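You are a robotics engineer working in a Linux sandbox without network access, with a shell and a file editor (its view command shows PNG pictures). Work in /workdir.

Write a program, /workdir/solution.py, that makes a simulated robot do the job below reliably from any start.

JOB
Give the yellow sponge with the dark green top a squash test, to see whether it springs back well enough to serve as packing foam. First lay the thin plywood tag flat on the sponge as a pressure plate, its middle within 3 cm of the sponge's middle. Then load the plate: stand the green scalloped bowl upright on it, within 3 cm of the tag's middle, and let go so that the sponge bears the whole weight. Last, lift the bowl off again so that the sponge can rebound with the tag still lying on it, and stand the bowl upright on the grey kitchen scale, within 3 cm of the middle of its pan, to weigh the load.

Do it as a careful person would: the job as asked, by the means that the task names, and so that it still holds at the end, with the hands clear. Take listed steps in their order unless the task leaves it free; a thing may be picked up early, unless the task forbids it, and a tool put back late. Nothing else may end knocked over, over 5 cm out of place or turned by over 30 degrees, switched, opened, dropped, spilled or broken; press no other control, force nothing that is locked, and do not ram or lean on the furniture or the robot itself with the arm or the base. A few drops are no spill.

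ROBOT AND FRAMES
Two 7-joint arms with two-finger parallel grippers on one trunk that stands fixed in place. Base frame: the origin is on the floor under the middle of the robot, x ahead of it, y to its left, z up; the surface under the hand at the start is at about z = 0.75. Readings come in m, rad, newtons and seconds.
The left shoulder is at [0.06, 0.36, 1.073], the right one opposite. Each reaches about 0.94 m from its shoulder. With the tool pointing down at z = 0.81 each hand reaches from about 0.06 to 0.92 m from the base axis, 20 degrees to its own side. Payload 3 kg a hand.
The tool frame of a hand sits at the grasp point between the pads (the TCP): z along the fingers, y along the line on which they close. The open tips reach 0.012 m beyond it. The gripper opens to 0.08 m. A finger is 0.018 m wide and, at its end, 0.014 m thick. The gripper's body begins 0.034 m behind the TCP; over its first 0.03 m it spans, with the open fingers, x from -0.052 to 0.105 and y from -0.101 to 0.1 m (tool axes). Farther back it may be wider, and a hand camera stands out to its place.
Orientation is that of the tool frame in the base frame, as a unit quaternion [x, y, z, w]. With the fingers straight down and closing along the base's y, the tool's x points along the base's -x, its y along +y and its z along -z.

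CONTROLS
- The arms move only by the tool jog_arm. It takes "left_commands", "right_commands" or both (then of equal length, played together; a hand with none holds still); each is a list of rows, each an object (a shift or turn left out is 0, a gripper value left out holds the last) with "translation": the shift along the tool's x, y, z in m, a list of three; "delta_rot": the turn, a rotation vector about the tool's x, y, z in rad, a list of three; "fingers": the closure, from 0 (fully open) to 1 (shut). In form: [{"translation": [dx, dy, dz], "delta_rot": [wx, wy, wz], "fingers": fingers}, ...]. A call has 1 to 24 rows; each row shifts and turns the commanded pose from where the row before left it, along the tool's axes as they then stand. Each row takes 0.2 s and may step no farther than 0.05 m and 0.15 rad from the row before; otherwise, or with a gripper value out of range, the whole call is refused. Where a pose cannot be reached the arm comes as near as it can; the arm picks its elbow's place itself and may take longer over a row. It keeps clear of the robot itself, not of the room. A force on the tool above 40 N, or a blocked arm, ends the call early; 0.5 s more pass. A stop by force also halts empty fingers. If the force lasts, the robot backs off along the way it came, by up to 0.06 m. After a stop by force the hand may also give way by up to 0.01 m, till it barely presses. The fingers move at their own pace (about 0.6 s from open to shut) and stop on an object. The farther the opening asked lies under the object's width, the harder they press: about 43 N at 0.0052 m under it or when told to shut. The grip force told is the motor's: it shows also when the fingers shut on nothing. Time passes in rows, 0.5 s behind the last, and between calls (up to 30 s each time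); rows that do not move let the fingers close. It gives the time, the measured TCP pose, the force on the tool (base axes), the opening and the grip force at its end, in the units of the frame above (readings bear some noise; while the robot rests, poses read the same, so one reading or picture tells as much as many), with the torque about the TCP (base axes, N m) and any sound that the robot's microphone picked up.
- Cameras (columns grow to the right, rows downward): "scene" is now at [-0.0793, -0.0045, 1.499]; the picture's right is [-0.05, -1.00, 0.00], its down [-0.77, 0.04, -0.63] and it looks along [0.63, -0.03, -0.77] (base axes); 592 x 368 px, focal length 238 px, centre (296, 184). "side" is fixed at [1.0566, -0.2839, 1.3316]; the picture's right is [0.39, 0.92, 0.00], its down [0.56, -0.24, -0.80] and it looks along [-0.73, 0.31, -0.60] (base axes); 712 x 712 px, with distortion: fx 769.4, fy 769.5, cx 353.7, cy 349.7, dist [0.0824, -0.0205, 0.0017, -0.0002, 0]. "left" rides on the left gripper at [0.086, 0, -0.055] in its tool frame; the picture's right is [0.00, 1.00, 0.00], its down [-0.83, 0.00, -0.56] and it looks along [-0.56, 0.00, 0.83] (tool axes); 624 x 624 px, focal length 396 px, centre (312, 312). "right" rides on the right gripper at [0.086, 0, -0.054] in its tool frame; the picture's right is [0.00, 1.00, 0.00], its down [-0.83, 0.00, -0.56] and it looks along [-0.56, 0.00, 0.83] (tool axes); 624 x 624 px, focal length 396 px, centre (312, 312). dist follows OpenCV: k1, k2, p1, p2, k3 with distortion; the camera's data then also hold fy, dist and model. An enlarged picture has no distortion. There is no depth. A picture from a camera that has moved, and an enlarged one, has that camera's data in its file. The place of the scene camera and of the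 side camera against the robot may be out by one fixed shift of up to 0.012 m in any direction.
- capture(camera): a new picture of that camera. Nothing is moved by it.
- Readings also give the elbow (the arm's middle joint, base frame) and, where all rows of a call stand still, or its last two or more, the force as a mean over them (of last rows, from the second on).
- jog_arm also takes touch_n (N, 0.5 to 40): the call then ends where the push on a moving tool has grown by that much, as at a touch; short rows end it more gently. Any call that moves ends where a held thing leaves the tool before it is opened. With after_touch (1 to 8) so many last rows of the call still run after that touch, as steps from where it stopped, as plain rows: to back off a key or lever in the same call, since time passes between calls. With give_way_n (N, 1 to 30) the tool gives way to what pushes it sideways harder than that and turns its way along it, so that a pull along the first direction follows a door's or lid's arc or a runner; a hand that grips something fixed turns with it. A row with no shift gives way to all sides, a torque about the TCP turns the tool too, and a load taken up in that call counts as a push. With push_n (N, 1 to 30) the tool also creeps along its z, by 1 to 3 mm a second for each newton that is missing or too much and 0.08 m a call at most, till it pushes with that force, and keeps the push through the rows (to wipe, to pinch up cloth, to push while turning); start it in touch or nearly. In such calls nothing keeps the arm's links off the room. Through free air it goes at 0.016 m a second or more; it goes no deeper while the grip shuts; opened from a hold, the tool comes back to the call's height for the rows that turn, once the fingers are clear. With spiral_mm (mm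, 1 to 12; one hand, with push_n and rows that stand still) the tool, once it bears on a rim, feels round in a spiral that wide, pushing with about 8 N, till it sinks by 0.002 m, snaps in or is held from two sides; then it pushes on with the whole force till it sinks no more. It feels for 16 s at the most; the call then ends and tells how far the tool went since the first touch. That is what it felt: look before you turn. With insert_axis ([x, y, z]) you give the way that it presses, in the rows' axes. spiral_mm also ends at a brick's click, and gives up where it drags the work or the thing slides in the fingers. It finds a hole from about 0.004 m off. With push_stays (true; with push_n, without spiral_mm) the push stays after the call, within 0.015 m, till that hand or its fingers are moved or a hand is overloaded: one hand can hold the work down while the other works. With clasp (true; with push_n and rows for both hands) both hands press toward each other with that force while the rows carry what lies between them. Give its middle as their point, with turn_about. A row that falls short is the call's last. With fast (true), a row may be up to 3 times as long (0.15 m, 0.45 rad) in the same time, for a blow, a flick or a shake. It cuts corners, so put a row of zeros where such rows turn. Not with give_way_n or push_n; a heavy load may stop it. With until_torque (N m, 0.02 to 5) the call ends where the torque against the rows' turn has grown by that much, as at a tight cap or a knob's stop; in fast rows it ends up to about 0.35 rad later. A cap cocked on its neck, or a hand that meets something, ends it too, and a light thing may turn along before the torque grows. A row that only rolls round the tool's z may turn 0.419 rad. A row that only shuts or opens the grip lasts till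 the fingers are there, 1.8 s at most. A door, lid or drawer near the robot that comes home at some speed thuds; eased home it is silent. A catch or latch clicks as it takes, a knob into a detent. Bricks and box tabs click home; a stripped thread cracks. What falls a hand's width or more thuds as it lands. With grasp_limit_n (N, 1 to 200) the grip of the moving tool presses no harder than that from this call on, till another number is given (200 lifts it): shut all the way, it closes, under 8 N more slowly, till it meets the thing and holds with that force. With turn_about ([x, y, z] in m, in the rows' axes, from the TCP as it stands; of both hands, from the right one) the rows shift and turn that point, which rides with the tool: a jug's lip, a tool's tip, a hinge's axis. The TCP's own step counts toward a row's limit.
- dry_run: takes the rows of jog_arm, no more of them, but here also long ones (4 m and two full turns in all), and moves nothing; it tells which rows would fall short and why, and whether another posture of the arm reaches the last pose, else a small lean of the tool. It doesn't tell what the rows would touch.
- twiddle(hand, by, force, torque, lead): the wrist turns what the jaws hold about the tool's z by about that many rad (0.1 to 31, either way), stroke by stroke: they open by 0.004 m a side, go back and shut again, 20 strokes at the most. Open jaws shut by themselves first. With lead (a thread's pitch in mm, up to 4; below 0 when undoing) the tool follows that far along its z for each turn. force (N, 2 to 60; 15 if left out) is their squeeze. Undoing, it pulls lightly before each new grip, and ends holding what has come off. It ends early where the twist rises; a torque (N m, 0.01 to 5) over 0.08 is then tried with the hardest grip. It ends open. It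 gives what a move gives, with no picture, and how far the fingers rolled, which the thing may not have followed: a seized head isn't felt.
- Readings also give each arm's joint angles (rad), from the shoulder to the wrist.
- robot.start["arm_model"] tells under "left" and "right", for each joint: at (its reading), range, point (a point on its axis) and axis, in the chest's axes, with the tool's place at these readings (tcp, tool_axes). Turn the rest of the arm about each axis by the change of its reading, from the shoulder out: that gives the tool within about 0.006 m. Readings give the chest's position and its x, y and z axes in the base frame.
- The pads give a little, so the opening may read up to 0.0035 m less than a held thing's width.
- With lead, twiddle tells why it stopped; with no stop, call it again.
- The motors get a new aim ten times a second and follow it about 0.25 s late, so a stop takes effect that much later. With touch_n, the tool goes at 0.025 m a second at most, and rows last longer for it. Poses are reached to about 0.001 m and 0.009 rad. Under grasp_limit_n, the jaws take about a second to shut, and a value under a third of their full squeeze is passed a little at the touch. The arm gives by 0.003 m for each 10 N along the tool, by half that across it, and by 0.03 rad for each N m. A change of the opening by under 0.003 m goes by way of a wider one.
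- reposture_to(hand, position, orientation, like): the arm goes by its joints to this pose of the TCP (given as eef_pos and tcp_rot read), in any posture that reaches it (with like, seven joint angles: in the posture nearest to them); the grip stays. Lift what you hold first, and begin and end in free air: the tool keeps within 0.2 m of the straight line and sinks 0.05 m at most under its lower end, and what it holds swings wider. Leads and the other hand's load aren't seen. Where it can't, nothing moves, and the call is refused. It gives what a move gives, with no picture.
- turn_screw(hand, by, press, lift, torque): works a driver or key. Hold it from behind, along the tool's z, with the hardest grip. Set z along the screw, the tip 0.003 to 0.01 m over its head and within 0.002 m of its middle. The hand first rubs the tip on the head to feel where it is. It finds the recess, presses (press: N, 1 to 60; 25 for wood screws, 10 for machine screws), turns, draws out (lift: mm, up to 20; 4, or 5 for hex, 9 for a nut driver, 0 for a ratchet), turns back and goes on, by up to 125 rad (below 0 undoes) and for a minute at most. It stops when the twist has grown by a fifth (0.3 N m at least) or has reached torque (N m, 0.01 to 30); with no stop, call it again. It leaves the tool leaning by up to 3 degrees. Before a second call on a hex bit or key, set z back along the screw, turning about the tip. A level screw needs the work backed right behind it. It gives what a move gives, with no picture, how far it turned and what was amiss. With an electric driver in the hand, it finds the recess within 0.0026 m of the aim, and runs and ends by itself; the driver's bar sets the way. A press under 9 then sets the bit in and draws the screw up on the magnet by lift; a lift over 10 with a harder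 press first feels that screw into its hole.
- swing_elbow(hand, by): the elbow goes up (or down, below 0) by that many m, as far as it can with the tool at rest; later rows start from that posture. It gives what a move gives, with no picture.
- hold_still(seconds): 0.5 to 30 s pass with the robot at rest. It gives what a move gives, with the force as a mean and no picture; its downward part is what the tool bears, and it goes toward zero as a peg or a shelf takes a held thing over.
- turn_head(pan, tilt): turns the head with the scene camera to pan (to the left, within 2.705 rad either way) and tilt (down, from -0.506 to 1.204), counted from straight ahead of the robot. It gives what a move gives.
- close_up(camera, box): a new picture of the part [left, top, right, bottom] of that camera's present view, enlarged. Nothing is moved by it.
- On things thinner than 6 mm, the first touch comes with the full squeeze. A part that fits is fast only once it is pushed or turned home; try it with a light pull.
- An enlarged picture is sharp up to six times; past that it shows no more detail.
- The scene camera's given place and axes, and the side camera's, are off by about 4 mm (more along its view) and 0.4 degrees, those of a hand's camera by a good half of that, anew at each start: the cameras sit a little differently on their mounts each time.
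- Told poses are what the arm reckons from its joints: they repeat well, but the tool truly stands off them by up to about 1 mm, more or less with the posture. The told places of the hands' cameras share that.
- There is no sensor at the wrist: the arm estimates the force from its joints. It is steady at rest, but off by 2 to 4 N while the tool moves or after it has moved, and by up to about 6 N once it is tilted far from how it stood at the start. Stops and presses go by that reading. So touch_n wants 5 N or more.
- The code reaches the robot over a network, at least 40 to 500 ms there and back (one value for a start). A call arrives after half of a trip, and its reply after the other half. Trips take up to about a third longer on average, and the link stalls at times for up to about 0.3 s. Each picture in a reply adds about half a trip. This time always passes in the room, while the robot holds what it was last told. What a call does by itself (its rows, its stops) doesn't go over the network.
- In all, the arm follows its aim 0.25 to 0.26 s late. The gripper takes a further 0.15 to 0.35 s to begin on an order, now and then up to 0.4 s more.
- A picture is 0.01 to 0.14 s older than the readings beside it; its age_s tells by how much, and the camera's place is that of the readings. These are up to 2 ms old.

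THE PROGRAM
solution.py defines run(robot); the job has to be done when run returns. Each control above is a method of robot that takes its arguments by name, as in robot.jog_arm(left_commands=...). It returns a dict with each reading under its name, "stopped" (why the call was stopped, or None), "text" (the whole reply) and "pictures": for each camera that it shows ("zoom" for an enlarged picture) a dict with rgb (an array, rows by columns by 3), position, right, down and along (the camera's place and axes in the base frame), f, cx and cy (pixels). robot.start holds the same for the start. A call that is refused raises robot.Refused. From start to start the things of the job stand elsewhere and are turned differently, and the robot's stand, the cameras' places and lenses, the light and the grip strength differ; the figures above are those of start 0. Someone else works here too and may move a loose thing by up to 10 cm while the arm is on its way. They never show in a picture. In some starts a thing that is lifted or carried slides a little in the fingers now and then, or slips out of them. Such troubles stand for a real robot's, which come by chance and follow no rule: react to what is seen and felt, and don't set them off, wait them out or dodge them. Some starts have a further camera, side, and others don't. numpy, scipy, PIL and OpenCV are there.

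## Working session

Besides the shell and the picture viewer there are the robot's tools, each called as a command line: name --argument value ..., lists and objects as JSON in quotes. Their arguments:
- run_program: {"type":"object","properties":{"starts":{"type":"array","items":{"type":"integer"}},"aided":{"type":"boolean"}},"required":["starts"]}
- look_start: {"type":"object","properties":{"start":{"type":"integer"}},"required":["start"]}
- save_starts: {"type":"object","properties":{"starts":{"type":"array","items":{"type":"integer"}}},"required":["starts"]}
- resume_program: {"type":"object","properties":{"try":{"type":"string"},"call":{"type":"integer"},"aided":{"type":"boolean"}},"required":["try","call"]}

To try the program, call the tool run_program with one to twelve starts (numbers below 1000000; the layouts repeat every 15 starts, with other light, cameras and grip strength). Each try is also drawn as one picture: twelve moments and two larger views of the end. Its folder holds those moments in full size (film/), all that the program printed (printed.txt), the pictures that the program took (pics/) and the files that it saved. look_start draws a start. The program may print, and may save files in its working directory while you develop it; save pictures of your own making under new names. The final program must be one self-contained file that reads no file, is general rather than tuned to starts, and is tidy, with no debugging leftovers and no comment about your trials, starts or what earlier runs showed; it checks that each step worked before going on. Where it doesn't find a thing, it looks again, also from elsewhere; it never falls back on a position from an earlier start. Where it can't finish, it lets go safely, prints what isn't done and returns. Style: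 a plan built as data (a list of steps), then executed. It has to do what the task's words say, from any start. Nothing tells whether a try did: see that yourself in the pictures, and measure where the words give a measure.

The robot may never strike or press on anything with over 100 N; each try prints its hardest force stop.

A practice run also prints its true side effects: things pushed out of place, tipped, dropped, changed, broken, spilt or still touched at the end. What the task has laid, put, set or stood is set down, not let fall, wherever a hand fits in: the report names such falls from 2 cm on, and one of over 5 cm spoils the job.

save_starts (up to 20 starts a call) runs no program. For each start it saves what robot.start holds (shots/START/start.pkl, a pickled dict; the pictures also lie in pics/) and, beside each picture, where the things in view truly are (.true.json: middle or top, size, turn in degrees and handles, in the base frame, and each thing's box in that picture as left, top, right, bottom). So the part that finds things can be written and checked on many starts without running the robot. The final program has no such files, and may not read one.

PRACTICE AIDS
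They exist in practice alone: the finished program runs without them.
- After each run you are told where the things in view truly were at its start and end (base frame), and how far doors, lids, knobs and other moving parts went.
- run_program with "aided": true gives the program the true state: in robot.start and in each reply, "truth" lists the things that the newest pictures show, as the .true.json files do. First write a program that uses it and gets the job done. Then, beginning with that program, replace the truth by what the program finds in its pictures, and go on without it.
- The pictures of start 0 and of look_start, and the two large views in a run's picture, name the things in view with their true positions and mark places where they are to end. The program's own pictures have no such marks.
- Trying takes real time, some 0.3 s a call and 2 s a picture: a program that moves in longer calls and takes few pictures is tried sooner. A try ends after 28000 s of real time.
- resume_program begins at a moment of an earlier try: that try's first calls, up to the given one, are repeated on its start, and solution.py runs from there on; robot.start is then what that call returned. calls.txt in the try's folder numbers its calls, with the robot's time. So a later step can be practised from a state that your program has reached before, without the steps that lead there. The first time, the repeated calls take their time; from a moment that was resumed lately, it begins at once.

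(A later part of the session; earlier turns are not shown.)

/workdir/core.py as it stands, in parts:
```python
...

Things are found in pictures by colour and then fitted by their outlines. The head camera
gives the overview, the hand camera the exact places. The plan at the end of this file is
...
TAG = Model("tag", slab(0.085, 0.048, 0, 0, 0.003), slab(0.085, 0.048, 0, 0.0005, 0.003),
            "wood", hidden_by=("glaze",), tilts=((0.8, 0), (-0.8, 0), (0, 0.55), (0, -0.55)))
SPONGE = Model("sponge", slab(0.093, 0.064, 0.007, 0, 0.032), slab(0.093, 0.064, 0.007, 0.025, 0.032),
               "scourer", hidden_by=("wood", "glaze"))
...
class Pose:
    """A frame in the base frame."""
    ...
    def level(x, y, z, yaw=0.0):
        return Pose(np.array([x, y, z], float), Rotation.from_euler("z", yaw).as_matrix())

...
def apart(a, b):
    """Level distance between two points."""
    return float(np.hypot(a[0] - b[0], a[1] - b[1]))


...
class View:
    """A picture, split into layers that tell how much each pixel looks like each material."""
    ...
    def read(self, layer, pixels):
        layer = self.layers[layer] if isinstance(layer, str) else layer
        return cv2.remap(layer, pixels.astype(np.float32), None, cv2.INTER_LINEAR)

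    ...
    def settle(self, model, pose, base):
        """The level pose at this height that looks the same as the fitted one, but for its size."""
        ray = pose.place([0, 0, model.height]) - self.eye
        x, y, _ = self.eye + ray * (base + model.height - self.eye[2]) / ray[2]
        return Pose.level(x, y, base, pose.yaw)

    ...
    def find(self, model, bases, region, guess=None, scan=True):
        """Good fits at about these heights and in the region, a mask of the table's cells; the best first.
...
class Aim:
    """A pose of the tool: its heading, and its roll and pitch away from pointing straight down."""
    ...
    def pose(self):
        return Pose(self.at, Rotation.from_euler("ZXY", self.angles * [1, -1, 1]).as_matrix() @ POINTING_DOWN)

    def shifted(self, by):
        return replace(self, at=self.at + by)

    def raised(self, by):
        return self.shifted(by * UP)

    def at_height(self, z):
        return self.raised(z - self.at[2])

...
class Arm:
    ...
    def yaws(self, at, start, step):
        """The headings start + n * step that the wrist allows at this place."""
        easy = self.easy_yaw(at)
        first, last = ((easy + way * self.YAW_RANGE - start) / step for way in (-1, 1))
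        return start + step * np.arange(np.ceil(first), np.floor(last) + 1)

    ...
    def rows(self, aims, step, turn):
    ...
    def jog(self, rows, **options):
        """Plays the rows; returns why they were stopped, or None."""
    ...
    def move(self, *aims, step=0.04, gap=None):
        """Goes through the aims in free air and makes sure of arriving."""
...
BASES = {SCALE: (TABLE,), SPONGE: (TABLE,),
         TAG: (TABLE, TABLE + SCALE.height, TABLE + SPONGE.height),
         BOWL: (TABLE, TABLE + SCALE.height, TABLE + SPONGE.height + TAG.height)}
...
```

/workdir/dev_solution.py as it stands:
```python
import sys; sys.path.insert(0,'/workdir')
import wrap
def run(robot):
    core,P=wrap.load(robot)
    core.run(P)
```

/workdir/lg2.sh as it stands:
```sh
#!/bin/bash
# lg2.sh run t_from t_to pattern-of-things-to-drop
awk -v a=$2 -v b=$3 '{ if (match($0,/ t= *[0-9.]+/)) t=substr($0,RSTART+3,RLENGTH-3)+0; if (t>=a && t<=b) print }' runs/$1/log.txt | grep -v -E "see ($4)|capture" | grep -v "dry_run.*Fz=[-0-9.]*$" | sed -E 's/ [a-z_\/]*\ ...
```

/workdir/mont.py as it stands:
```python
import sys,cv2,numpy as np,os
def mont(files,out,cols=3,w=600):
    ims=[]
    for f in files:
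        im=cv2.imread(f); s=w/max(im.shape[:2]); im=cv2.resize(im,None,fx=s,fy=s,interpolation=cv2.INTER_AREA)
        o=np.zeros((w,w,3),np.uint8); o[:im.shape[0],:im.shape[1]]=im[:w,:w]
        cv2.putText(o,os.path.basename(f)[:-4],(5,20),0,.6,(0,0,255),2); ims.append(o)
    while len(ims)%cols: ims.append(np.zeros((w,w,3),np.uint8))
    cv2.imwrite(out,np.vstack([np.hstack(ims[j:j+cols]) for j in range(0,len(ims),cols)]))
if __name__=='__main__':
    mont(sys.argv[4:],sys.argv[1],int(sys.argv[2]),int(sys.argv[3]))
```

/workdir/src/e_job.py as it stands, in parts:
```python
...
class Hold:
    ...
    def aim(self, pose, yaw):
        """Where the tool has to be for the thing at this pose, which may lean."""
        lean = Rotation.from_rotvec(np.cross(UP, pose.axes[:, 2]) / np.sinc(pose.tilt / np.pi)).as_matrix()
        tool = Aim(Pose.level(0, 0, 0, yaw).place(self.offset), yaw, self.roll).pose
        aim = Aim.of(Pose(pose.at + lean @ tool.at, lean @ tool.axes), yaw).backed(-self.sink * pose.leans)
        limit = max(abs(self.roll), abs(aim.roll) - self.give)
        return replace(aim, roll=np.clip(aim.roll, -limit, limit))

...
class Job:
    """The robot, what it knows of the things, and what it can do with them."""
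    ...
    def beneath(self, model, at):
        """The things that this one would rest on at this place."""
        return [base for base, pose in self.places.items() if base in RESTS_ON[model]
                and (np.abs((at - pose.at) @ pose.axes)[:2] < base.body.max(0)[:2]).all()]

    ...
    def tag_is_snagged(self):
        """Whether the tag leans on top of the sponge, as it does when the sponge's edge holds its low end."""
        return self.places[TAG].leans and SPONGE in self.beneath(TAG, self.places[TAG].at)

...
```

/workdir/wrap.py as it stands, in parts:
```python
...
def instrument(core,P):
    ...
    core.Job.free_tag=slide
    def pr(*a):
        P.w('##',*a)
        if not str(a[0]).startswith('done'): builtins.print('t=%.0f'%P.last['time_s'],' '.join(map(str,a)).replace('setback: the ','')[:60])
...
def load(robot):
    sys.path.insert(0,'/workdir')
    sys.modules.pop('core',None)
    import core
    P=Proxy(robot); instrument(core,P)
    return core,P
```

```bash
cd /workdir; cat > v/pk.py <<'E'
import sys,glob,pickle,cv2,numpy as np,os
# pk.py out cols width run:from:to[:step] ...
out,cols,w=sys.argv[1],int(sys.argv[2]),int(sys.argv[3]); ims=[]
for a in sys.argv[4:]:
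    r,t0,t1,*st=a.split(':'); fs=[]
    for f in sorted(glob.glob(f'runs/{r}/*.pkl')):
        d=pickle.load(open(f,'rb')); t=d['last']['time_s']
        if float(t0)<=t<=float(t1): fs.append((f,d,t))
    for f,d,t in fs[::int(st[0]) if st else 1]:
        p=list(d['pictures'].values())[-1]; im=p['rgb'][...,::-1]; s=w/max(im.shape[:2]); im=cv2.resize(im,None,fx=s,fy=s,interpolation=cv2.INTER_AREA)
        o=np.zeros((w,w,3),np.uint8); o[:im.shape[0],:im.shape[1]]=im[:w,:w]
        cv2.putText(o,f"{r.split('start')[1]}:{os.path.basename(f)[:3]} t{t:.0f}",(5,20),0,.6,(0,0,255),2); ims.append(o)
while len(ims)%cols: ims.append(np.zeros((w,w,3),np.uint8))
cv2.imwrite(out,np.vstack([np.hstack(ims[j:j+cols]) for j in range(0,len(ims),cols)])); print(len(ims))
E
python v/pk.py /tmp/m.png 5 330 033_start0:135:192:2 033_start2:67:152:3 033_start5:114:225:5; ./lg2.sh 033_start0 130 175 'scale|bowl|sponge|tag' 'xxx' | cut -c1-200 | sed -E 's/ l\[[^]]*\]//' | head -30
```

```text
20
100 carry/move yaw=-120   | tag [.416, -.089, .784] -121.0 0 |bowl [.397, -.086, .844] 15.0 7 |onge [.417,
101 transfer/set_gap yaw=-120   | tag [.437, -.101, .79] -117.0 55 |bowl [.375, -.05, .784] 41.0 52 |onge 
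102 transfer/move yaw=-120   | tag [.441, -.104, .79] -114.0 55 |bowl [.377, -.052, .781] 38.0 42 |onge [.
103 transfer/move yaw=-120   | tag [.441, -.104, .79] -114.0 55 |bowl [.377, -.052, .781] 38.0 42 |onge [.
104 transfer/set_gap yaw=-120   | tag [.441, -.104, .79] -114.0 55 |bowl [.377, -.052, .781] 38.0 42 |onge
## setback: the bowl slipped out of the fingers
106 draw_back/move yaw=-120   | tag [.441, -.104, .79] -114.0 55 |bowl [.377, -.052, .781] 38.0 42 |onge [
 choose (0, -.043, .043) .036 take -120 put -120 room .139 putroom .132
108 travel/move yaw=-120   | tag [.441, -.104, .79] -114.0 55 |bowl [.377, -.052, .781] 38.0 42 |onge [.42
 choose (0, .043, .043) .036 take -135 put -135 room .131 putroom .084
111 take/move yaw=-135   | tag [.441, -.104, .79] -114.0 55 |bowl [.377, -.052, .781] 38.0 42 |onge [.426,
113 reach_astride/move yaw=-135   | tag [.441, -.104, .79] -114.0 55 |bowl [.377, -.052, .781] 38.0 42 |on
114 reach_astride/feel yaw=-135   | tag [.441, -.104, .79] -114.0 55 |bowl [.377, -.052, .781] 38.0 42 |ong
115 take/set_gap yaw=-135   | tag [.441, -.104, .79] -114.0 55 |bowl [.372, -.042, .788] 32.0 24 |onge [.4
116 carry/move yaw=-135   | tag [.441, -.104, .79] -114.0 55 |bowl [.372, -.042, .853] 32.0 24 |onge [.426
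117 carry/move yaw=-135   | tag [.441, -.104, .79] -114.0 55 |bowl [.443, -.115, .869] 30.0 1 |onge [.426,
118 carry/move yaw=-135   | tag [.441, -.104, .79] -114.0 55 |bowl [.444, -.115, .843] 31.0 1 |onge [.426,
120 carry/move yaw=-135   | tag [.441, -.104, .79] -114.0 55 |bowl [.431, -.096, .836] 31.0 1 |onge [.426,
121 lower_bowl/feel yaw=-135   | tag [.447, -.111, .779] -113.0 36 |bowl [.431, -.097, .818] 30.0 1 |onge 
122 lower_bowl/feel yaw=-135   | tag [.46, -.12, .767] -112.0 38 |bowl [.432, -.097, .807] 31.0 1 |onge [.
123 let_go/set_gap yaw=-135   | tag [.461, -.12, .767] -113.0 42 |bowl [.43, -.097, .807] 30.0 1 |onge [.4
124 draw_back/move yaw=-135   | tag [.461, -.12, .767] -113.0 42 |bowl [.43, -.097, .807] 30.0 1 |onge [.4
## done: stand the bowl on the tag
126 hold_st leave_loaded yaw=-135   | tag [.461, -.12, .767] -113.0 42 |bowl [.43, -.097, .807] 30.0 1 |on
## done: let the sponge bear the bowl
 choose (0, -.043, .043) .036 take -120 put -120 room .127 putroom .053
129 travel/move yaw=-120   | tag [.461, -.12, .767] -113.0 42 |bowl [.43, -.097, .807] 30.0 1 |onge [.428,
 choose (0, -.043, .043) .036 take -120 put -120 room .130 putroom .053
132 take/move yaw=-120   | tag [.461, -.12, .767] -113.0 42 |bowl [.43, -.097, .807] 30.0 1 |onge [.428, -
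134 reach_astride/move yaw=-120   | tag [.461, -.12, .767] -113.0 42 |bowl [.43, -.097, .807] 30.0 1 |onge
```

View /tmp/m.png

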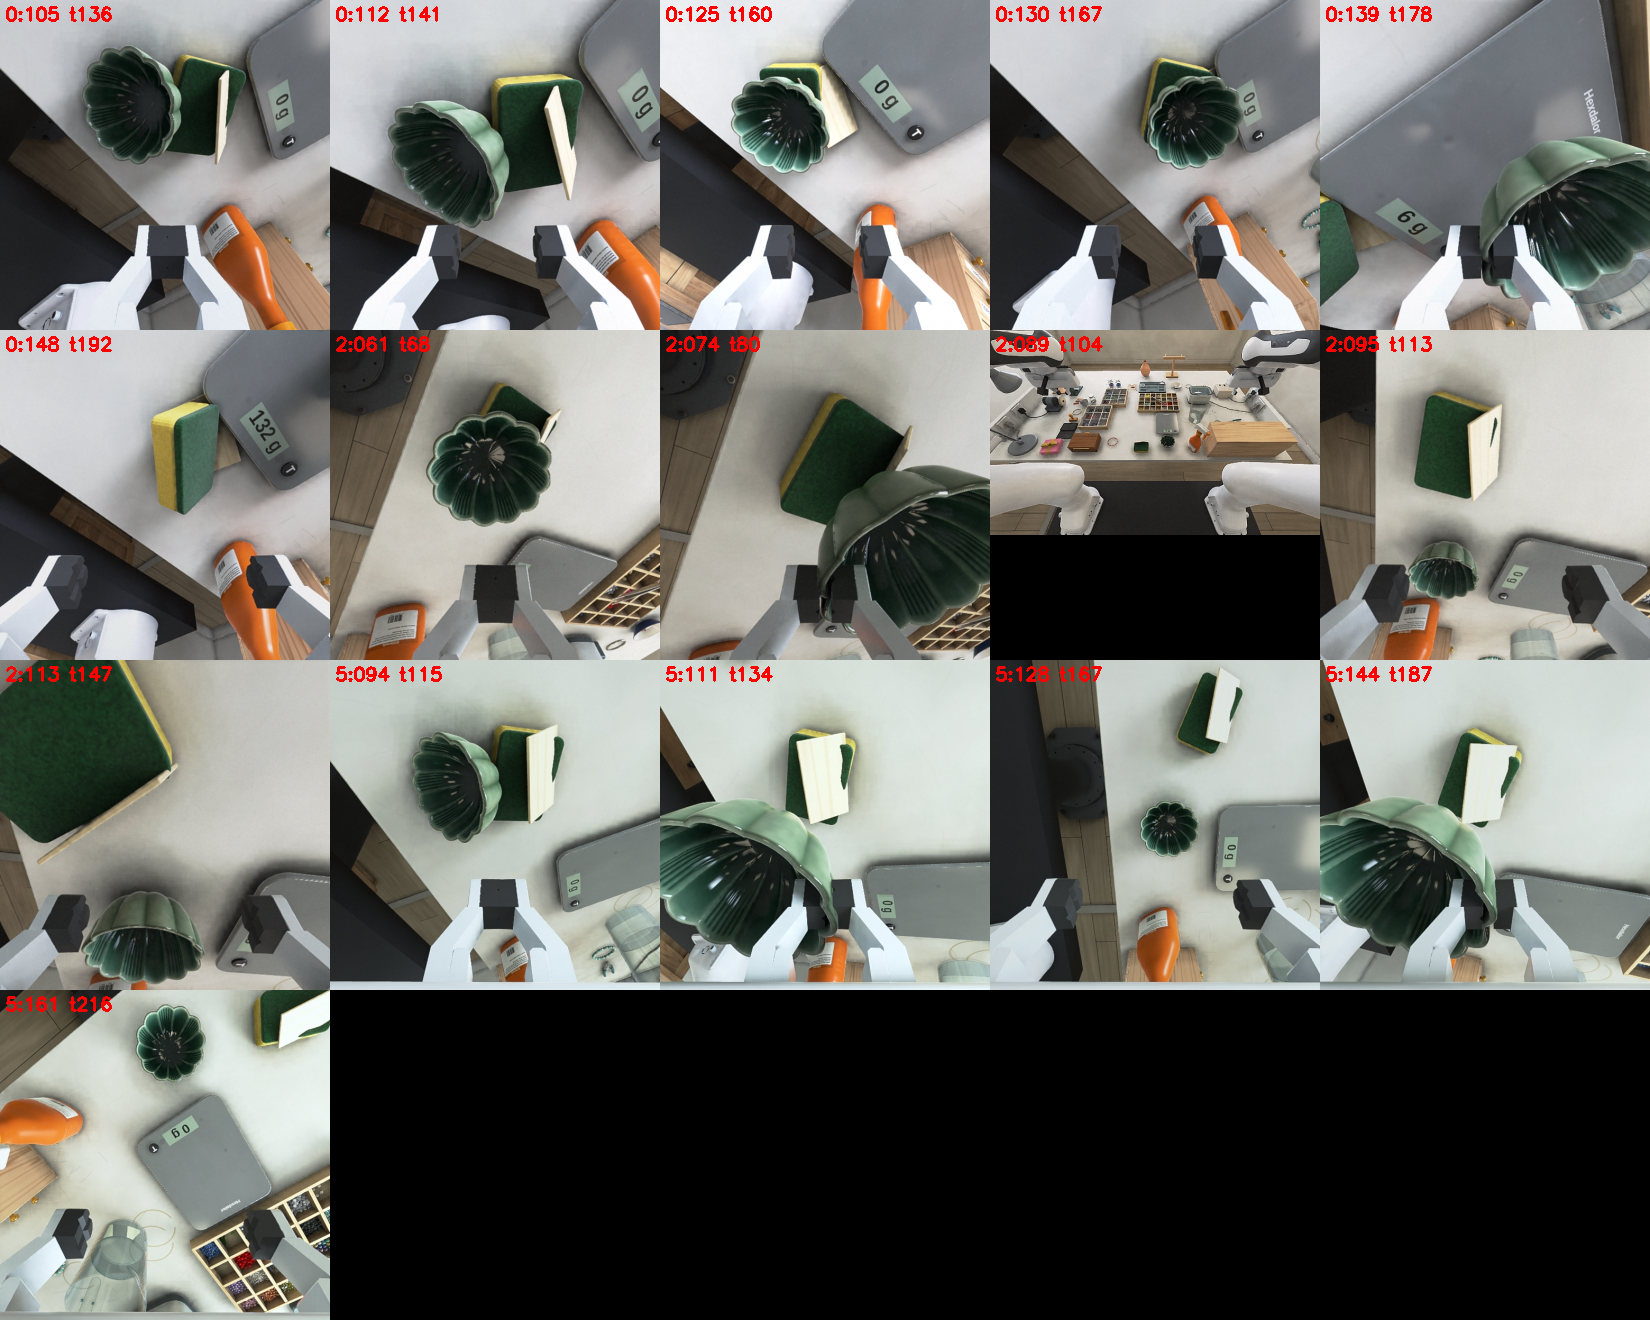

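```bash
cd /workdir; python - <<'E'
import glob,os,re,collections
tot=collections.Counter(); rows=[]
for r in sorted(glob.glob('runs/*')):
    if not os.path.exists(r+'/solution.py') or not os.path.exists(r+'/printed.txt'): continue
    src=open(r+'/solution.py').read()
    plain='import wrap' not in src
    dev='import wrap' in src and len(src)<200
    if not(plain or dev): continue
    txt=open(r+('/printed.txt' if plain or not os.path.exists(r+'/log.txt') else '/log.txt')).read()
    if 'lay the tag' not in txt: continue
    tot['runs']+=1; phase='lay'; n=collections.Counter()
    for l in txt.splitlines():
        if 'done: lay' in l: phase='load'
        if 'done: let' in l: phase='weigh'
        if 'slipped' in l: n[phase]+=1; tot[phase]+=1
    if n['weigh']or n['load']: rows.append(r[5:]+('p' if plain else 'd')+':L%dW%d'%(n['load'],n['weigh']))
print(tot); print(' '.join(rows))
E
for r in runs/*/log.txt; do s=$(dirname $r)/solution.py; [ $(wc -c < $s) -lt 200 ] || continue; grep -B1 "bowl slipped" $r | grep -v "##" | grep -v '^--' | sed -E 's/.* t= *([0-9.]+) .* ([a-z_]+\/[a-z_]+\/[a-z_]+) l(\[[^]]*\]).*\| tag (\[[^]]*\]) [^ ]* ([0-9]*).*bowl (\[[^]]*\]) [^ ]* ([0-9]*).*/\1 \3 tag \4 \5 bowl \6 \7/; s/0\././g' | sed "s#^#$(basename $(dirname $r)) #" | cut -c1-130; done | tail -40
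```

```text
Counter({'runs': 69, 'lay': 13, 'weigh': 5, 'load': 3})
018_start20p:L0W1 023_start172p:L0W1 023_start416p:L0W1 023_start599p:L1W0 028_start10249p:L1W0 028_start10310p:L1W0 028_start10493p:L0W1 032_start10493d:L0W1
032_start10493  69 t= 296.9 cpu=.00 jog_arm transfer/bring_over/carry_to/carry/move l[.4369, -.1762, .8525] yaw=-141 gap=.0000 Fz=
```

```bash
cd /workdir; for r in 018_start20 023_start172 023_start416 028_start10493; do echo -n "$r: "; awk '{ if($4=="hold_still") on=1; if(on && n<24){printf "%s%.1f ", substr($4,1,1), $2-t; n++}; t=$2 }' runs/$r/calls.txt; echo; done; python - <<'E'
import glob,sys
sys.path.insert(0,'/workdir')
from mont import mont
fs=[]
for r in '018_start20 023_start172 023_start416'.split():
    calls=[l.split() for l in open(f'runs/{r}/calls.txt')]
    shots=[c for c in calls if c[3] in('capture','close_up')]
    files=[f for f in sorted(glob.glob(f'runs/{r}/pics/*.png')) if not f.split('/')[-1].startswith('000')]
    n=[int(c[0]) for c in calls if c[3]=='hold_still'][0]
    k=[i for i,c in enumerate(shots) if int(c[0])==n+1][0]
    fs+=files[k+2:k+6]
mont(fs,'/tmp/m.png',4,300)
E
```

```text
018_start20: h4.6 c0.4 d1.0 j1.7 c0.4 d1.0 j1.5 c0.5 j1.9 j2.6 j1.6 j1.2 j3.2 j1.9 d0.5 j1.4 c0.5 d1.1 j1.8 c0.6 d1.0 j1.8 c0.4 j2.3 
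023_start172: h4.5 c0.4 d1.2 j2.9 c0.4 d1.1 j1.6 c0.5 j1.9 j2.3 j1.6 j1.1 j2.4 j2.0 d0.5 j1.7 c0.5 d1.1 j1.8 c0.6 d1.0 j1.8 c0.4 d1.0 
023_start416: h3.8 c0.1 d0.3 j1.4 c0.1 d0.3 j1.3 c0.1 j1.2 j2.0 j1.4 j0.9 j2.4 j1.6 d0.3 j1.3 c0.2 d0.9 d0.1 d0.1 d0.2 d0.2 d0.1 d0.1 
028_start10493: h4.0 c0.3 d0.6 j1.5 c0.3 d0.6 j1.4 c0.3 j1.5 j2.4 j1.4 j1.0 j1.8 d0.4 j1.6 c0.3 d0.7 j1.8 c0.3 d0.6 j1.4 c0.3 j2.1 j2.2 
```

View /tmp/m.png

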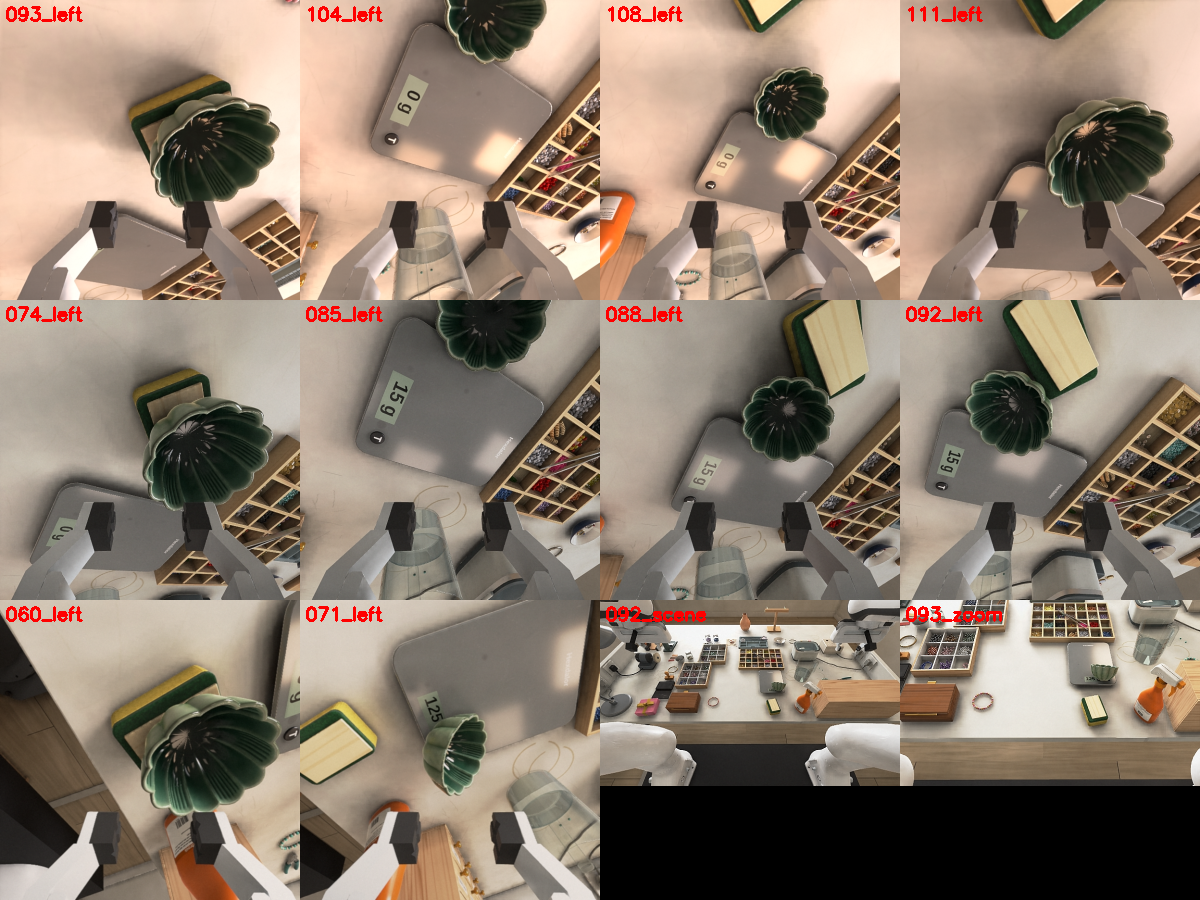

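```bash
cd /workdir; cat > v/wedge.py <<'E'
import sys,glob,pickle,cv2,numpy as np,dataclasses
sys.path.insert(0,'/workdir')
import core as C
np.set_printoptions(precision=3,suppress=True)
def go(TAG):
  for r,t0,t1 in (('033_start0',135,150),('033_start2',95,126),('033_start5',114,250)):
    o=[]
    for f in sorted(glob.glob(f'runs/{r}/*.pkl')):
        d=pickle.load(open(f,'rb')); t=d['last']['time_s']
        if not t0<=t<=t1 or 'left' not in d['pictures']: continue
        T={x['name']:x for x in d['truth']}
        if 'plywood gift tag' not in T or 'sponge' not in T or d['last']['left_finger_gap']<0.02 and 'bring_over' in d['where']: continue
        v=C.View(d['pictures']['left']); g=T['plywood gift tag']; c=np.array(g['centre'])
        if np.linalg.norm(v.eye-c)>0.3: continue
        reg=np.linalg.norm(C.GRID-c[:2],axis=2)<C.STRAY
        sp=v.find(C.SPONGE,(0.75,),reg)
        if sp: v.boxes={C.SPONGE:v.settle(C.SPONGE,sp[0].pose,.75)}
        ms=v.find(TAG,C.BASES[C.TAG],reg,C.Pose.level(*T['sponge']['centre'][:2],0.782,np.radians(g['yaw'])))
        o.append(f[-7:-4]+(' -' if not ms else ' e%.0f t%.0f/%d s%.2f v%.2f'%(1000*np.linalg.norm(ms[0].pose.at-c),np.degrees(ms[0].pose.tilt),g['tilt'],ms[0].support,ms[0].in_view)))
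    print(r,' | '.join(o))
go(C.TAG)
go(dataclasses.replace(C.TAG,hidden_by=('glaze','scourer')))
E
python v/wedge.py; grep -n "see tag" runs/033_start0/log.txt | tail -8 | cut -c1-100; grep -A3 -B6 "unsnag_tag" runs/033_start2/log.txt | sed -E 's/cpu=[^ ]+ //; s/\|bowl[^|]*//; s/jog_arm [a-z_\/]*\/([a-z_]+\/[a-z_]+)/\1/; s/0\././g' | cut -c1-170 | head -20
```

```text
033_start0 105 e2 t54/55 s0.93 v0.76 | 109 - | 112 e20 t54/55 s0.98 v0.66
033_start2 095 e2 t57/57 s0.99 v1.00 | 103 e1 t43/44 s1.00 v1.00
033_start5 094 - | 098 e9 t38/37 s0.91 v1.00 | 101 - | 133 - | 136 -
033_start0 105 e2 t54/55 s0.95 v0.75 | 109 - | 112 e5 t55/55 s1.00 v0.69
033_start2 095 e2 t57/57 s0.99 v1.00 | 103 e8 t44/44 s0.99 v0.86
033_start5 094 e12 t39/37 s0.87 v0.84 | 098 e11 t37/37 s0.92 v0.82 | 101 - | 133 - | 136 -
336:      see tag False
343:      see tag False
349:      see tag False
355:      see tag False
361:      see tag False
368:      see tag False
375:      see tag False
381:      see tag False
 94 t= 112.7 travel/move l[.4077, .093, .9258] yaw=-73 gap=.0720 Fz=-.3 | tag [.407, .094, .784] 106.0 57 |onge [.376, .085, .766]  
 95 t= 112.7 capture transfer/approach/sight/look l[.4077, .093, .9258] yaw=-73 gap=.0720 Fz=-.3 | tag [.407, .094, .784] 106.0 57 |onge [.376, .085, .766]  
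      see scale True [.6083, -.1097, .75] yaw -1 tilt 0 err 12.8 BIG
      see sponge True [.3751, .0829, .75] yaw 89 tilt 0 err 2.3
      see tag True [.4066, .0892, .777] yaw 106 tilt 57 err 4.8
      see bowl True [.4027, -.1013, .75] yaw -56 tilt 0 err 11.3 BIG
 96 t= 115.1 travel/move l[.4018, .0889, .9237] yaw=-74 gap=.0000 Fz=.2 | tag [.407, .094, .784] 106.0 57 |onge [.376, .085, .766]  
 97 t= 116.3 unsnag_tag/move l[.4011, .0878, .8296] yaw=-74 gap=.0000 Fz=.7 | tag [.407, .094, .784] 106.0 57 |onge [.376, .085, .766]  
 98 t= 119.3 unsnag_tag/feel l[.4028, .0876, .7955] yaw=-74 gap=.0000 Fz=1.3 | tag [.421, .093, .782] 107.0 0 |onge [.376, .084, .766]  
 99 t= 121.7 unsnag_tag/move l[.3762, .0832, .7948] yaw=-74 gap=.0000 Fz=.6 | tag [.407, .089, .777] 102.0 10 |onge [.358, .083, .766]  
100 t= 123.5 draw_back/move l[.3762, .0838, .915] yaw=-74 gap=.0000 Fz=-.9 | tag [.402, .088, .772] 98.0 44 |onge [.358, .083, .766]  
101 t= 123.5 dry_run transfer/approach/choose/reaches l[.3762, .0838, .915] yaw=-74 gap=.0000 Fz=-.9
      choose (0, 0, .0126) .072 take -74 put -91 room .128 putroom .116
102 t= 125.1 travel/move l[.3812, .0847, .9248] yaw=-74 gap=.0722 Fz=.4 | tag [.402, .088, .772] 98.0 44 |onge [.358, .083, .766]  
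```

```bash
cd /workdir; python - <<'E'
p='src/e_job.py'; s=open(p).read()
s=s.replace("return self.places[TAG].leans and SPONGE in self.beneath(TAG, self.places[TAG].at)",
"return self.places[TAG].leans and apart(self.places[TAG].at, self.places[SPONGE].at) < 0.025")
open(p,'w').write(s)
E
./build.sh; cat > hook_solution.py <<'E'
import sys; sys.path.insert(0,'/workdir')
import wrap, numpy as np, builtins, dataclasses
def run(robot):
    C,P=wrap.load(robot)
    job=C.Job(P); arm=job.arm
    def T(tag):
        t=P.T['plywood gift tag']; s=P.T['sponge']
        print(tag,arm.aim.at.round(3),job.readings['left_wrist_force'][2],'tag',t['centre'],t.get('tilt'),'sp',s['centre'])
    P.capture(camera='left'); t=P.T['plywood gift tag']; s=P.T['sponge']; b=P.T['green scalloped bowl']
    c=np.array(t['centre']); th=np.radians(t['tilt']); yaw=np.radians(t['yaw'])
    up=np.array([-np.sin(yaw),np.cos(yaw),0]); up*=np.sign(up@(np.array(s['centre'])-c))
    hy=min(arm.yaws(c,yaw,np.pi),key=lambda y:abs(y-arm.aim.yaw))
    slope=up*np.cos(th)+C.UP*np.sin(th)
    hinge=c-slope*(c[2]-0.780)/np.sin(th); top=c+0.024*slope; r=np.linalg.norm(top-hinge)
    a=C.Aim(top+(C.TIP+0.004)*C.UP-0.006*up,hy)
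    arm.move(arm.aim.at_height(0.92),a.at_height(0.92),gap=0.0); arm.move(a.raised(0.01)); T('near')
    end=C.Aim(np.r_[(hinge+(r-0.012)*up)[:2],0.7955],hy)
    arm.jog(arm.rows([a,end],0.003,0.1),touch_n=10); T('flat')
    for d in (0.008,0.016,0.024):
        arm.jog(arm.rows([end.shifted(d*up)],0.003,0.1)); T('drag')
    arm.move(arm.aim.raised(0.015),step=0.004); arm.move(arm.aim.at_height(0.92)); T('off'); P.capture(camera='left')
E
cp hook_solution.py solution.py; grep -n -E "t= *(16[0-9]|17[0-2])\." runs/033_start5/log.txt | cut -c1-80 | tail -4
```

```text
197:128 t= 167.0 cpu=0.00 capture transfer/bring_over/search/look l[0.3795, -0.0
202:129 t= 170.6 cpu=0.92 jog_arm transfer/bring_over/search/travel/move l[0.619
203:130 t= 170.6 cpu=0.00 capture transfer/bring_over/search/look l[0.6193, 0.05
209:131 t= 170.6 cpu=0.72 dry_run transfer/approach/choose/reaches l[0.6193, 0.0
```

resume_program --try "033_start5" --call 128 --aided true

```text
start 5: the program ran to its end; ended at 181 s after 10 calls; force stops 0; side effects: none; picture: runs/034_start5/film.png
truly, at the start (base frame, m): plywood gift tag middle [0.632, 0.14, 0.751], turned 90.0 degrees; sponge middle [0.46, 0.126, 0.766]; green scalloped bowl middle [0.624, 0.273, 0.775], turned -96.0 degrees; kitchen scale pan top [0.618, -0.1, 0.768], turned -90.0 degrees; kitchen scale middle [0.6, -0.1, 0.759], turned -90.0 degrees; kitchen scale tare button middle [0.514, -0.155, 0.769], slid to -0.0 (shut 0.0, open 0.002); pink bead strand middle [0.573, 0.382, 0.759]; measuring jug middle [0.65, -0.34, 0.822], turned -70.0 degrees; green bead strand middle [0.746, -0.133, 0.758]; beaded wire bangle middle [0.43, 0.29, 0.753], turned 90.0 degrees; green bead strand middle [0.757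, -0.149, 0.756]; peach bead strand middle [0.756, -0.052, 0.759]; jewellery box lid middle [0.405, 0.46, 0.806], turned to -0.0 degrees (shut 0.0, open 100.0); peach bead strand middle [0.758, -0.042, 0.757]; peach bead strand middle [0.763, -0.035, 0.757]; glue remover spray trigger middle [0.343, -0.28, 0.93], turned to -0.0 degrees (shut 0.0, open 20.0)
truly, at the end (base frame, m): plywood gift tag middle [0.454, 0.137, 0.784], turned 82.0 degrees; sponge middle [0.46, 0.128, 0.766]; green scalloped bowl middle [0.4, -0.043, 0.775], turned -90.0 degrees; kitchen scale pan top [0.618, -0.1, 0.768], turned -90.0 degrees; beaded wire bangle middle [0.43, 0.29, 0.753], turned 90.0 degrees; toggles drawer middle [0.389, -0.399, 0.884], slid to 0.0 (shut 0.0, open 0.11); steel hoops drawer middle [0.389, -0.506, 0.884], slid to 0.0 (shut 0.0, open 0.11); glue remover spray trigger middle [0.343, -0.28, 0.93], turned to -0.0 degrees (shut 0.0, open 20.0); star charms drawer middle [0.389, -0.614, 0.884], slid to 0.0 (shut 0.0, open 0.11); pink bead strand middle [0.573, 0.382, 0.759]; findings chest middle [0.385, -0.56, 0.837], turned 90.0 degrees; kitchen scale middle [0.6, -0.1, 0.759], turned -90.0 degrees; kitchen scale tare button middle [0.514, -0.155, 0.769], slid to -0.0 (shut 0.0, open 0.002); jewellery box lid middle [0.405, 0.46, 0.806], turned to -0.0 degrees (shut 0.0, open 100.0); glue remover spray middle [0.37, -0.265, 0.862], turned 30.0 degrees; walnut jewellery box middle [0.405, 0.46, 0.775], turned 90.0 degrees
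truly, parts that move: kitchen scale tare button slides from 0 (shut) to 2 (open) mm: -0 at the start, -0 to -0 on the way, -0 at the end; jewellery box lid turns from 0 (shut) to 100 (open) degrees: -0 at the start, -0 to -0 on the way, -0 at the end; glue remover spray trigger turns from 0 (shut) to 20 (open) degrees: -0 at the start, -0 to -0 on the way, -0 at the end; repairs drawer slides from 0 (shut) to 110 (open) mm: 0 at the start, 0 to 0 on the way, 0 at the end; toggles drawer slides from 0 (shut) to 110 (open) mm: 0 at the start, 0 to 0 on the way, 0 at the end; steel hoops drawer slides from 0 (shut) to 110 (open) mm: 0 at the start, 0 to 0 on the way, 0 at the end; star charms drawer slides from 0 (shut) to 110 (open) mm: 0 at the start, 0 to 0 on the way, 0 at the end
near [0.464 0.136 0.832] -0.7 tag [0.477, 0.133, 0.792] 37 sp [0.461, 0.127, 0.766]
flat [0.462 0.135 0.796] 3.7 tag [0.479, 0.132, 0.783] 0 sp [0.461, 0.128, 0.766]
drag [0.454 0.137 0.796] 4.9 tag [0.471, 0.135, 0.783] 2 sp [0.459, 0.129, 0.766]
drag [0.444 0.138 0.796] 5.6 tag [0.461, 0.135, 0.782] 2 sp [0.459, 0.128, 0.766]
drag [0.438 0.139 0.796] 4.6 tag [0.454, 0.137, 0.782] 2 sp [0.459, 0.128, 0.766]
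off [0.437 0.14  0.92 ] 0.3 tag [0.454, 0.137, 0.784] 0 sp [0.46, 0.128, 0.766]
```

resume_program --try "033_start0" --call 106 --aided true

```text
start 0: the program ran to its end; ended at 151 s after 10 calls; force stops 0; side effects: green bowl tipped; ply tag is still touched; green scalloped bowl was let fall 4 cm into its place; picture: runs/035_start0/film.png
truly, at the start (base frame, m): plywood gift tag middle [0.337, 0.135, 0.751], turned 90.0 degrees; sponge middle [0.413, -0.09, 0.766]; green scalloped bowl middle [0.571, 0.037, 0.775], turned 13.0 degrees; kitchen scale pan top [0.618, -0.15, 0.768], turned -90.0 degrees; glue remover spray trigger middle [0.344, -0.33, 0.93], turned to -0.0 degrees (shut 0.0, open 20.0); glue remover spray middle [0.37, -0.315, 0.862], turned 30.0 degrees; toggles drawer middle [0.389, -0.449, 0.884], slid to 0.0 (shut 0.0, open 0.11); pink bead strand middle [0.573, 0.332, 0.759]; beaded wire bangle middle [0.43, 0.24, 0.753], turned 90.0 degrees; kitchen scale tare button middle [0.514, -0.205, 0.769], slid to -0.0 (shut 0.0, open 0.002); measuring jug middle [0.65, -0.39, 0.822], turned -70.0 degrees; ash gem box middle [0.661, 0.41, 0.769], turned 91.0 degrees; kitchen scale middle [0.6, -0.15, 0.759], turned -90.0 degrees; gold heart bead middle [0.755, 0.012, 0.756], turned -100.0 degrees; heart print bead middle [0.812, 0.074, 0.756], turned 60.0 degrees; heart print bead middle [0.807, 0.064, 0.756], turned 120.0 degrees
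truly, at the end (base frame, m): plywood gift tag middle [0.442, -0.104, 0.943], turned -114.0 degrees; sponge middle [0.435, -0.1, 0.766]; green scalloped bowl middle [0.373, -0.048, 0.78], turned 38.0 degrees; kitchen scale pan top [0.618, -0.15, 0.768], turned -90.0 degrees; kitchen scale tare button middle [0.514, -0.205, 0.769], slid to -0.0 (shut 0.0, open 0.002); glue remover spray middle [0.37, -0.315, 0.862], turned 30.0 degrees; glue remover spray trigger middle [0.344, -0.33, 0.93], turned to -0.0 degrees (shut 0.0, open 20.0); toggles drawer middle [0.389, -0.449, 0.884], slid to 0.0 (shut 0.0, open 0.11); kitchen scale middle [0.6, -0.15, 0.759], turned -90.0 degrees; steel hoops drawer middle [0.389, -0.556, 0.884], slid to 0.0 (shut 0.0, open 0.11); star charms drawer middle [0.389, -0.664, 0.884], slid to 0.0 (shut 0.0, open 0.11); findings chest middle [0.385, -0.61, 0.837], turned 90.0 degrees; repairs drawer middle [0.389, -0.449, 0.772], slid to 0.0 (shut 0.0, open 0.11); beaded wire bangle middle [0.43, 0.24, 0.753], turned 90.0 degrees; measuring jug middle [0.65, -0.39, 0.822], turned -70.0 degrees; peach bead strand middle [0.756, -0.102, 0.759]
truly, parts that move: glue remover spray trigger turns from 0 (shut) to 20 (open) degrees: -0 at the start, -0 to -0 on the way, -0 at the end; toggles drawer slides from 0 (shut) to 110 (open) mm: 0 at the start, 0 to 0 on the way, 0 at the end; kitchen scale tare button slides from 0 (shut) to 2 (open) mm: -0 at the start, -0 to -0 on the way, -0 at the end; jewellery box lid turns from 0 (shut) to 100 (open) degrees: -0 at the start, -0 to -0 on the way, -0 at the end; repairs drawer slides from 0 (shut) to 110 (open) mm: 0 at the start, 0 to 0 on the way, 0 at the end; wood beads drawer slides from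 0 (shut) to 110 (open) mm: 0 at the start, 0 to 0 on the way, 0 at the end; steel hoops drawer slides from 0 (shut) to 110 (open) mm: 0 at the start, 0 to 0 on the way, 0 at the end; star charms drawer slides from 0 (shut) to 110 (open) mm: 0 at the start, 0 to 0 on the way, 0 at the end
near [ 0.435 -0.102  0.836] -0.2 tag [0.441, -0.104, 0.79] 55 sp [0.426, -0.094, 0.766]
flat [ 0.425 -0.096  0.797] 2.3 tag [0.446, -0.106, 0.783] 0 sp [0.426, -0.094, 0.766]
drag [ 0.418 -0.093  0.796] 1.9 tag [0.439, -0.103, 0.783] 1 sp [0.423, -0.093, 0.766]
drag [ 0.41  -0.091  0.795] 2.2 tag [0.449, -0.108, 0.817] 179 sp [0.435, -0.1, 0.766]
drag [ 0.404 -0.088  0.795] -1.1 tag [0.442, -0.104, 0.817] 180 sp [0.435, -0.1, 0.766]
off [ 0.404 -0.087  0.921] -1.9 tag [0.442, -0.104, 0.943] 180 sp [0.435, -0.1, 0.766]
```

```bash
cd /workdir; python - <<'E'
p='wrap.py'; s=open(p).read()
s=s.replace("    def pr(*a):","""    un=core.Job.unsnag_tag
    def uns(job): builtins.print('t=%.0f'%P.last['time_s'],'unsnag'); return un(job)
    core.Job.unsnag_tag=uns
    def pr(*a):""")
open(p,'w').write(s)
E
sed -i '/un=C.Job.unsnag_tag/,+2d' fall_solution.py; cp dev_solution.py solution.py
```

```text
(no output)
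```

resume_program --try "033_start0" --call 106 --aided true

```text
start 0: the program ran to its end; ended at 231 s after 384 calls; force stops 0; side effects: green bowl tipped; ply tag doesn't lie flat; green scalloped bowl was let fall 4 cm into its place; picture: runs/036_start0/film.png
truly, at the start (base frame, m): plywood gift tag middle [0.337, 0.135, 0.751], turned 90.0 degrees; sponge middle [0.413, -0.09, 0.766]; green scalloped bowl middle [0.571, 0.037, 0.775], turned 13.0 degrees; kitchen scale pan top [0.618, -0.15, 0.768], turned -90.0 degrees; glue remover spray trigger middle [0.344, -0.33, 0.93], turned to -0.0 degrees (shut 0.0, open 20.0); glue remover spray middle [0.37, -0.315, 0.862], turned 30.0 degrees; toggles drawer middle [0.389, -0.449, 0.884], slid to 0.0 (shut 0.0, open 0.11); pink bead strand middle [0.573, 0.332, 0.759]; beaded wire bangle middle [0.43, 0.24, 0.753], turned 90.0 degrees; kitchen scale tare button middle [0.514, -0.205, 0.769], slid to -0.0 (shut 0.0, open 0.002); measuring jug middle [0.65, -0.39, 0.822], turned -70.0 degrees; ash gem box middle [0.661, 0.41, 0.769], turned 91.0 degrees; kitchen scale middle [0.6, -0.15, 0.759], turned -90.0 degrees; gold heart bead middle [0.755, 0.012, 0.756], turned -100.0 degrees; heart print bead middle [0.812, 0.074, 0.756], turned 60.0 degrees; heart print bead middle [0.807, 0.064, 0.756], turned 120.0 degrees
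truly, at the end (base frame, m): plywood gift tag middle [0.441, -0.104, 0.79], turned -114.0 degrees; sponge middle [0.426, -0.094, 0.766]; green scalloped bowl middle [0.377, -0.052, 0.781], turned 38.0 degrees; kitchen scale pan top [0.618, -0.15, 0.768], turned -90.0 degrees; toggles drawer middle [0.389, -0.449, 0.884], slid to 0.0 (shut 0.0, open 0.11); glue remover spray trigger middle [0.344, -0.33, 0.93], turned to -0.0 degrees (shut 0.0, open 20.0); steel hoops drawer middle [0.389, -0.556, 0.884], slid to 0.0 (shut 0.0, open 0.11); wood beads drawer middle [0.389, -0.449, 0.828], slid to 0.0 (shut 0.0, open 0.11); jewellery box lid middle [0.405, 0.41, 0.806], turned to -0.0 degrees (shut 0.0, open 100.0); glue remover spray middle [0.37, -0.315, 0.862], turned 30.0 degrees; star charms drawer middle [0.389, -0.664, 0.884], slid to 0.0 (shut 0.0, open 0.11); findings chest middle [0.385, -0.61, 0.837], turned 90.0 degrees; repairs drawer middle [0.389, -0.449, 0.772], slid to 0.0 (shut 0.0, open 0.11); measuring jug middle [0.65, -0.39, 0.822], turned -70.0 degrees; walnut jewellery box middle [0.405, 0.41, 0.775], turned 90.0 degrees; blue bead strand middle [0.581, 0.477, 0.76]
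truly, parts that move: glue remover spray trigger turns from 0 (shut) to 20 (open) degrees: -0 at the start, -0 to -0 on the way, -0 at the end; toggles drawer slides from 0 (shut) to 110 (open) mm: 0 at the start, 0 to 0 on the way, 0 at the end; kitchen scale tare button slides from 0 (shut) to 2 (open) mm: -0 at the start, -0 to -0 on the way, -0 at the end; steel hoops drawer slides from 0 (shut) to 110 (open) mm: 0 at the start, 0 to 0 on the way, 0 at the end; wood beads drawer slides from 0 (shut) to 110 (open) mm: 0 at the start, 0 to 0 on the way, 0 at the end; star charms drawer slides from 0 (shut) to 110 (open) mm: 0 at the start, 0 to 0 on the way, 0 at the end; repairs drawer slides from 0 (shut) to 110 (open) mm: 0 at the start, 0 to 0 on the way, 0 at the end; jewellery box lid turns from 0 (shut) to 100 (open) degrees: -0 at the start, -0 to -0 on the way, -0 at the end
t=148 setback: no arm reaches both the tag and its place
t=152 setback: no arm reaches both the tag and its place
t=157 setback: no arm reaches both the tag and its place
t=161 setback: no arm reaches both the tag and its place
t=166 setback: no arm reaches both the tag and its place
t=170 setback: no arm reaches both the tag and its place
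t=174 setback: no arm reaches both the tag and its place
t=178 setback: no arm reaches both the tag and its place
t=182 setback: no arm reaches both the tag and its place
t=187 setback: no arm reaches both the tag and its place
t=191 setback: no arm reaches both the tag and its place
t=195 setback: no arm reaches both the tag and its place
t=200 setback: no arm reaches both the tag and its place
t=204 setback: no arm reaches both the tag and its place
t=208 setback: no arm reaches both the tag and its place
t=212 setback: no arm reaches both the tag and its place
t=217 setback: no arm reaches both the tag and its place
t=221 setback: no arm reaches both the tag and its place
t=226 setback: no arm reaches both the tag and its place
t=230 setback: no arm reaches both the tag and its place
t=230 not done: lay the tag on the sponge; stand the bowl on the t
```

resume_program --try "033_start5" --call 128 --aided true

```text
start 5: the program ran to its end; ended at 368 s after 396 calls; force stops 0; side effects: ply tag doesn't lie flat; picture: runs/037_start5/film.png
truly, at the start (base frame, m): plywood gift tag middle [0.632, 0.14, 0.751], turned 90.0 degrees; sponge middle [0.46, 0.126, 0.766]; green scalloped bowl middle [0.624, 0.273, 0.775], turned -96.0 degrees; kitchen scale pan top [0.618, -0.1, 0.768], turned -90.0 degrees; kitchen scale middle [0.6, -0.1, 0.759], turned -90.0 degrees; kitchen scale tare button middle [0.514, -0.155, 0.769], slid to -0.0 (shut 0.0, open 0.002); pink bead strand middle [0.573, 0.382, 0.759]; measuring jug middle [0.65, -0.34, 0.822], turned -70.0 degrees; green bead strand middle [0.746, -0.133, 0.758]; beaded wire bangle middle [0.43, 0.29, 0.753], turned 90.0 degrees; green bead strand middle [0.757, -0.149,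 0.756]; peach bead strand middle [0.756, -0.052, 0.759]; jewellery box lid middle [0.405, 0.46, 0.806], turned to -0.0 degrees (shut 0.0, open 100.0); peach bead strand middle [0.758, -0.042, 0.757]; peach bead strand middle [0.763, -0.035, 0.757]; glue remover spray trigger middle [0.343, -0.28, 0.93], turned to -0.0 degrees (shut 0.0, open 20.0)
truly, at the end (base frame, m): plywood gift tag middle [0.477, 0.133, 0.792], turned 81.0 degrees; sponge middle [0.461, 0.127, 0.766]; green scalloped bowl middle [0.4, -0.043, 0.775], turned -90.0 degrees; kitchen scale pan top [0.618, -0.1, 0.768], turned -90.0 degrees; toggles drawer middle [0.389, -0.399, 0.884], slid to 0.0 (shut 0.0, open 0.11); steel hoops drawer middle [0.389, -0.506, 0.884], slid to 0.0 (shut 0.0, open 0.11); glue remover spray trigger middle [0.343, -0.28, 0.93], turned to -0.0 degrees (shut 0.0, open 20.0); star charms drawer middle [0.389, -0.614, 0.884], slid to 0.0 (shut 0.0, open 0.11); wood beads drawer middle [0.389, -0.399, 0.828], slid to 0.0 (shut 0.0, open 0.11); findings chest middle [0.385, -0.56, 0.837], turned 90.0 degrees; jewellery box lid middle [0.405, 0.46, 0.806], turned to -0.0 degrees (shut 0.0, open 100.0); glue remover spray middle [0.37, -0.265, 0.862], turned 30.0 degrees; repairs drawer middle [0.389, -0.399, 0.772], slid to 0.0 (shut 0.0, open 0.11); walnut jewellery box middle [0.405, 0.46, 0.775], turned 90.0 degrees; measuring jug middle [0.65, -0.34, 0.822], turned -70.0 degrees; pink bead strand middle [0.573, 0.382, 0.759]
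truly, parts that move: kitchen scale tare button slides from 0 (shut) to 2 (open) mm: -0 at the start, -0 to -0 on the way, -0 at the end; jewellery box lid turns from 0 (shut) to 100 (open) degrees: -0 at the start, -0 to -0 on the way, -0 at the end; glue remover spray trigger turns from 0 (shut) to 20 (open) degrees: -0 at the start, -0 to -0 on the way, -0 at the end; toggles drawer slides from 0 (shut) to 110 (open) mm: 0 at the start, 0 to 0 on the way, 0 at the end; steel hoops drawer slides from 0 (shut) to 110 (open) mm: 0 at the start, 0 to 0 on the way, 0 at the end; star charms drawer slides from 0 (shut) to 110 (open) mm: 0 at the start, 0 to 0 on the way, 0 at the end; repairs drawer slides from 0 (shut) to 110 (open) mm: 0 at the start, 0 to 0 on the way, 0 at the end; wood beads drawer slides from 0 (shut) to 110 (open) mm: 0 at the start, 0 to 0 on the way, 0 at the end
t=187 setback: can't see the tag
t=212 setback: no arm reaches both the tag and its place
t=225 setback: no arm reaches both the tag and its place
t=240 setback: no arm reaches both the tag and its place
t=248 setback: no arm reaches both the tag and its place
t=256 setback: no arm reaches both the tag and its place
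t=273 setback: no arm reaches both the tag and its place
t=282 setback: no arm reaches both the tag and its place
t=287 setback: no arm reaches both the tag and its place
t=298 tag has moved
t=302 push
t=302 setback: there is no room to move the tag
t=311 setback: no arm reaches both the tag and its place
t=316 push
t=316 setback: there is no room to move the tag
t=326 setback: no arm reaches both the tag and its place
t=340 setback: no arm reaches both the tag and its place
t=344 setback: no arm reaches both the tag and its place
t=349 setback: no arm reaches both the tag and its place
t=353 setback: no arm reaches both the tag and its place
t=358 setback: no arm reaches both the tag and its place
t=363 setback: no arm reaches both the tag and its place
t=367 setback: no arm reaches both the tag and its place
t=367 not done: lay the tag on the sponge; stand the bowl on the t
```

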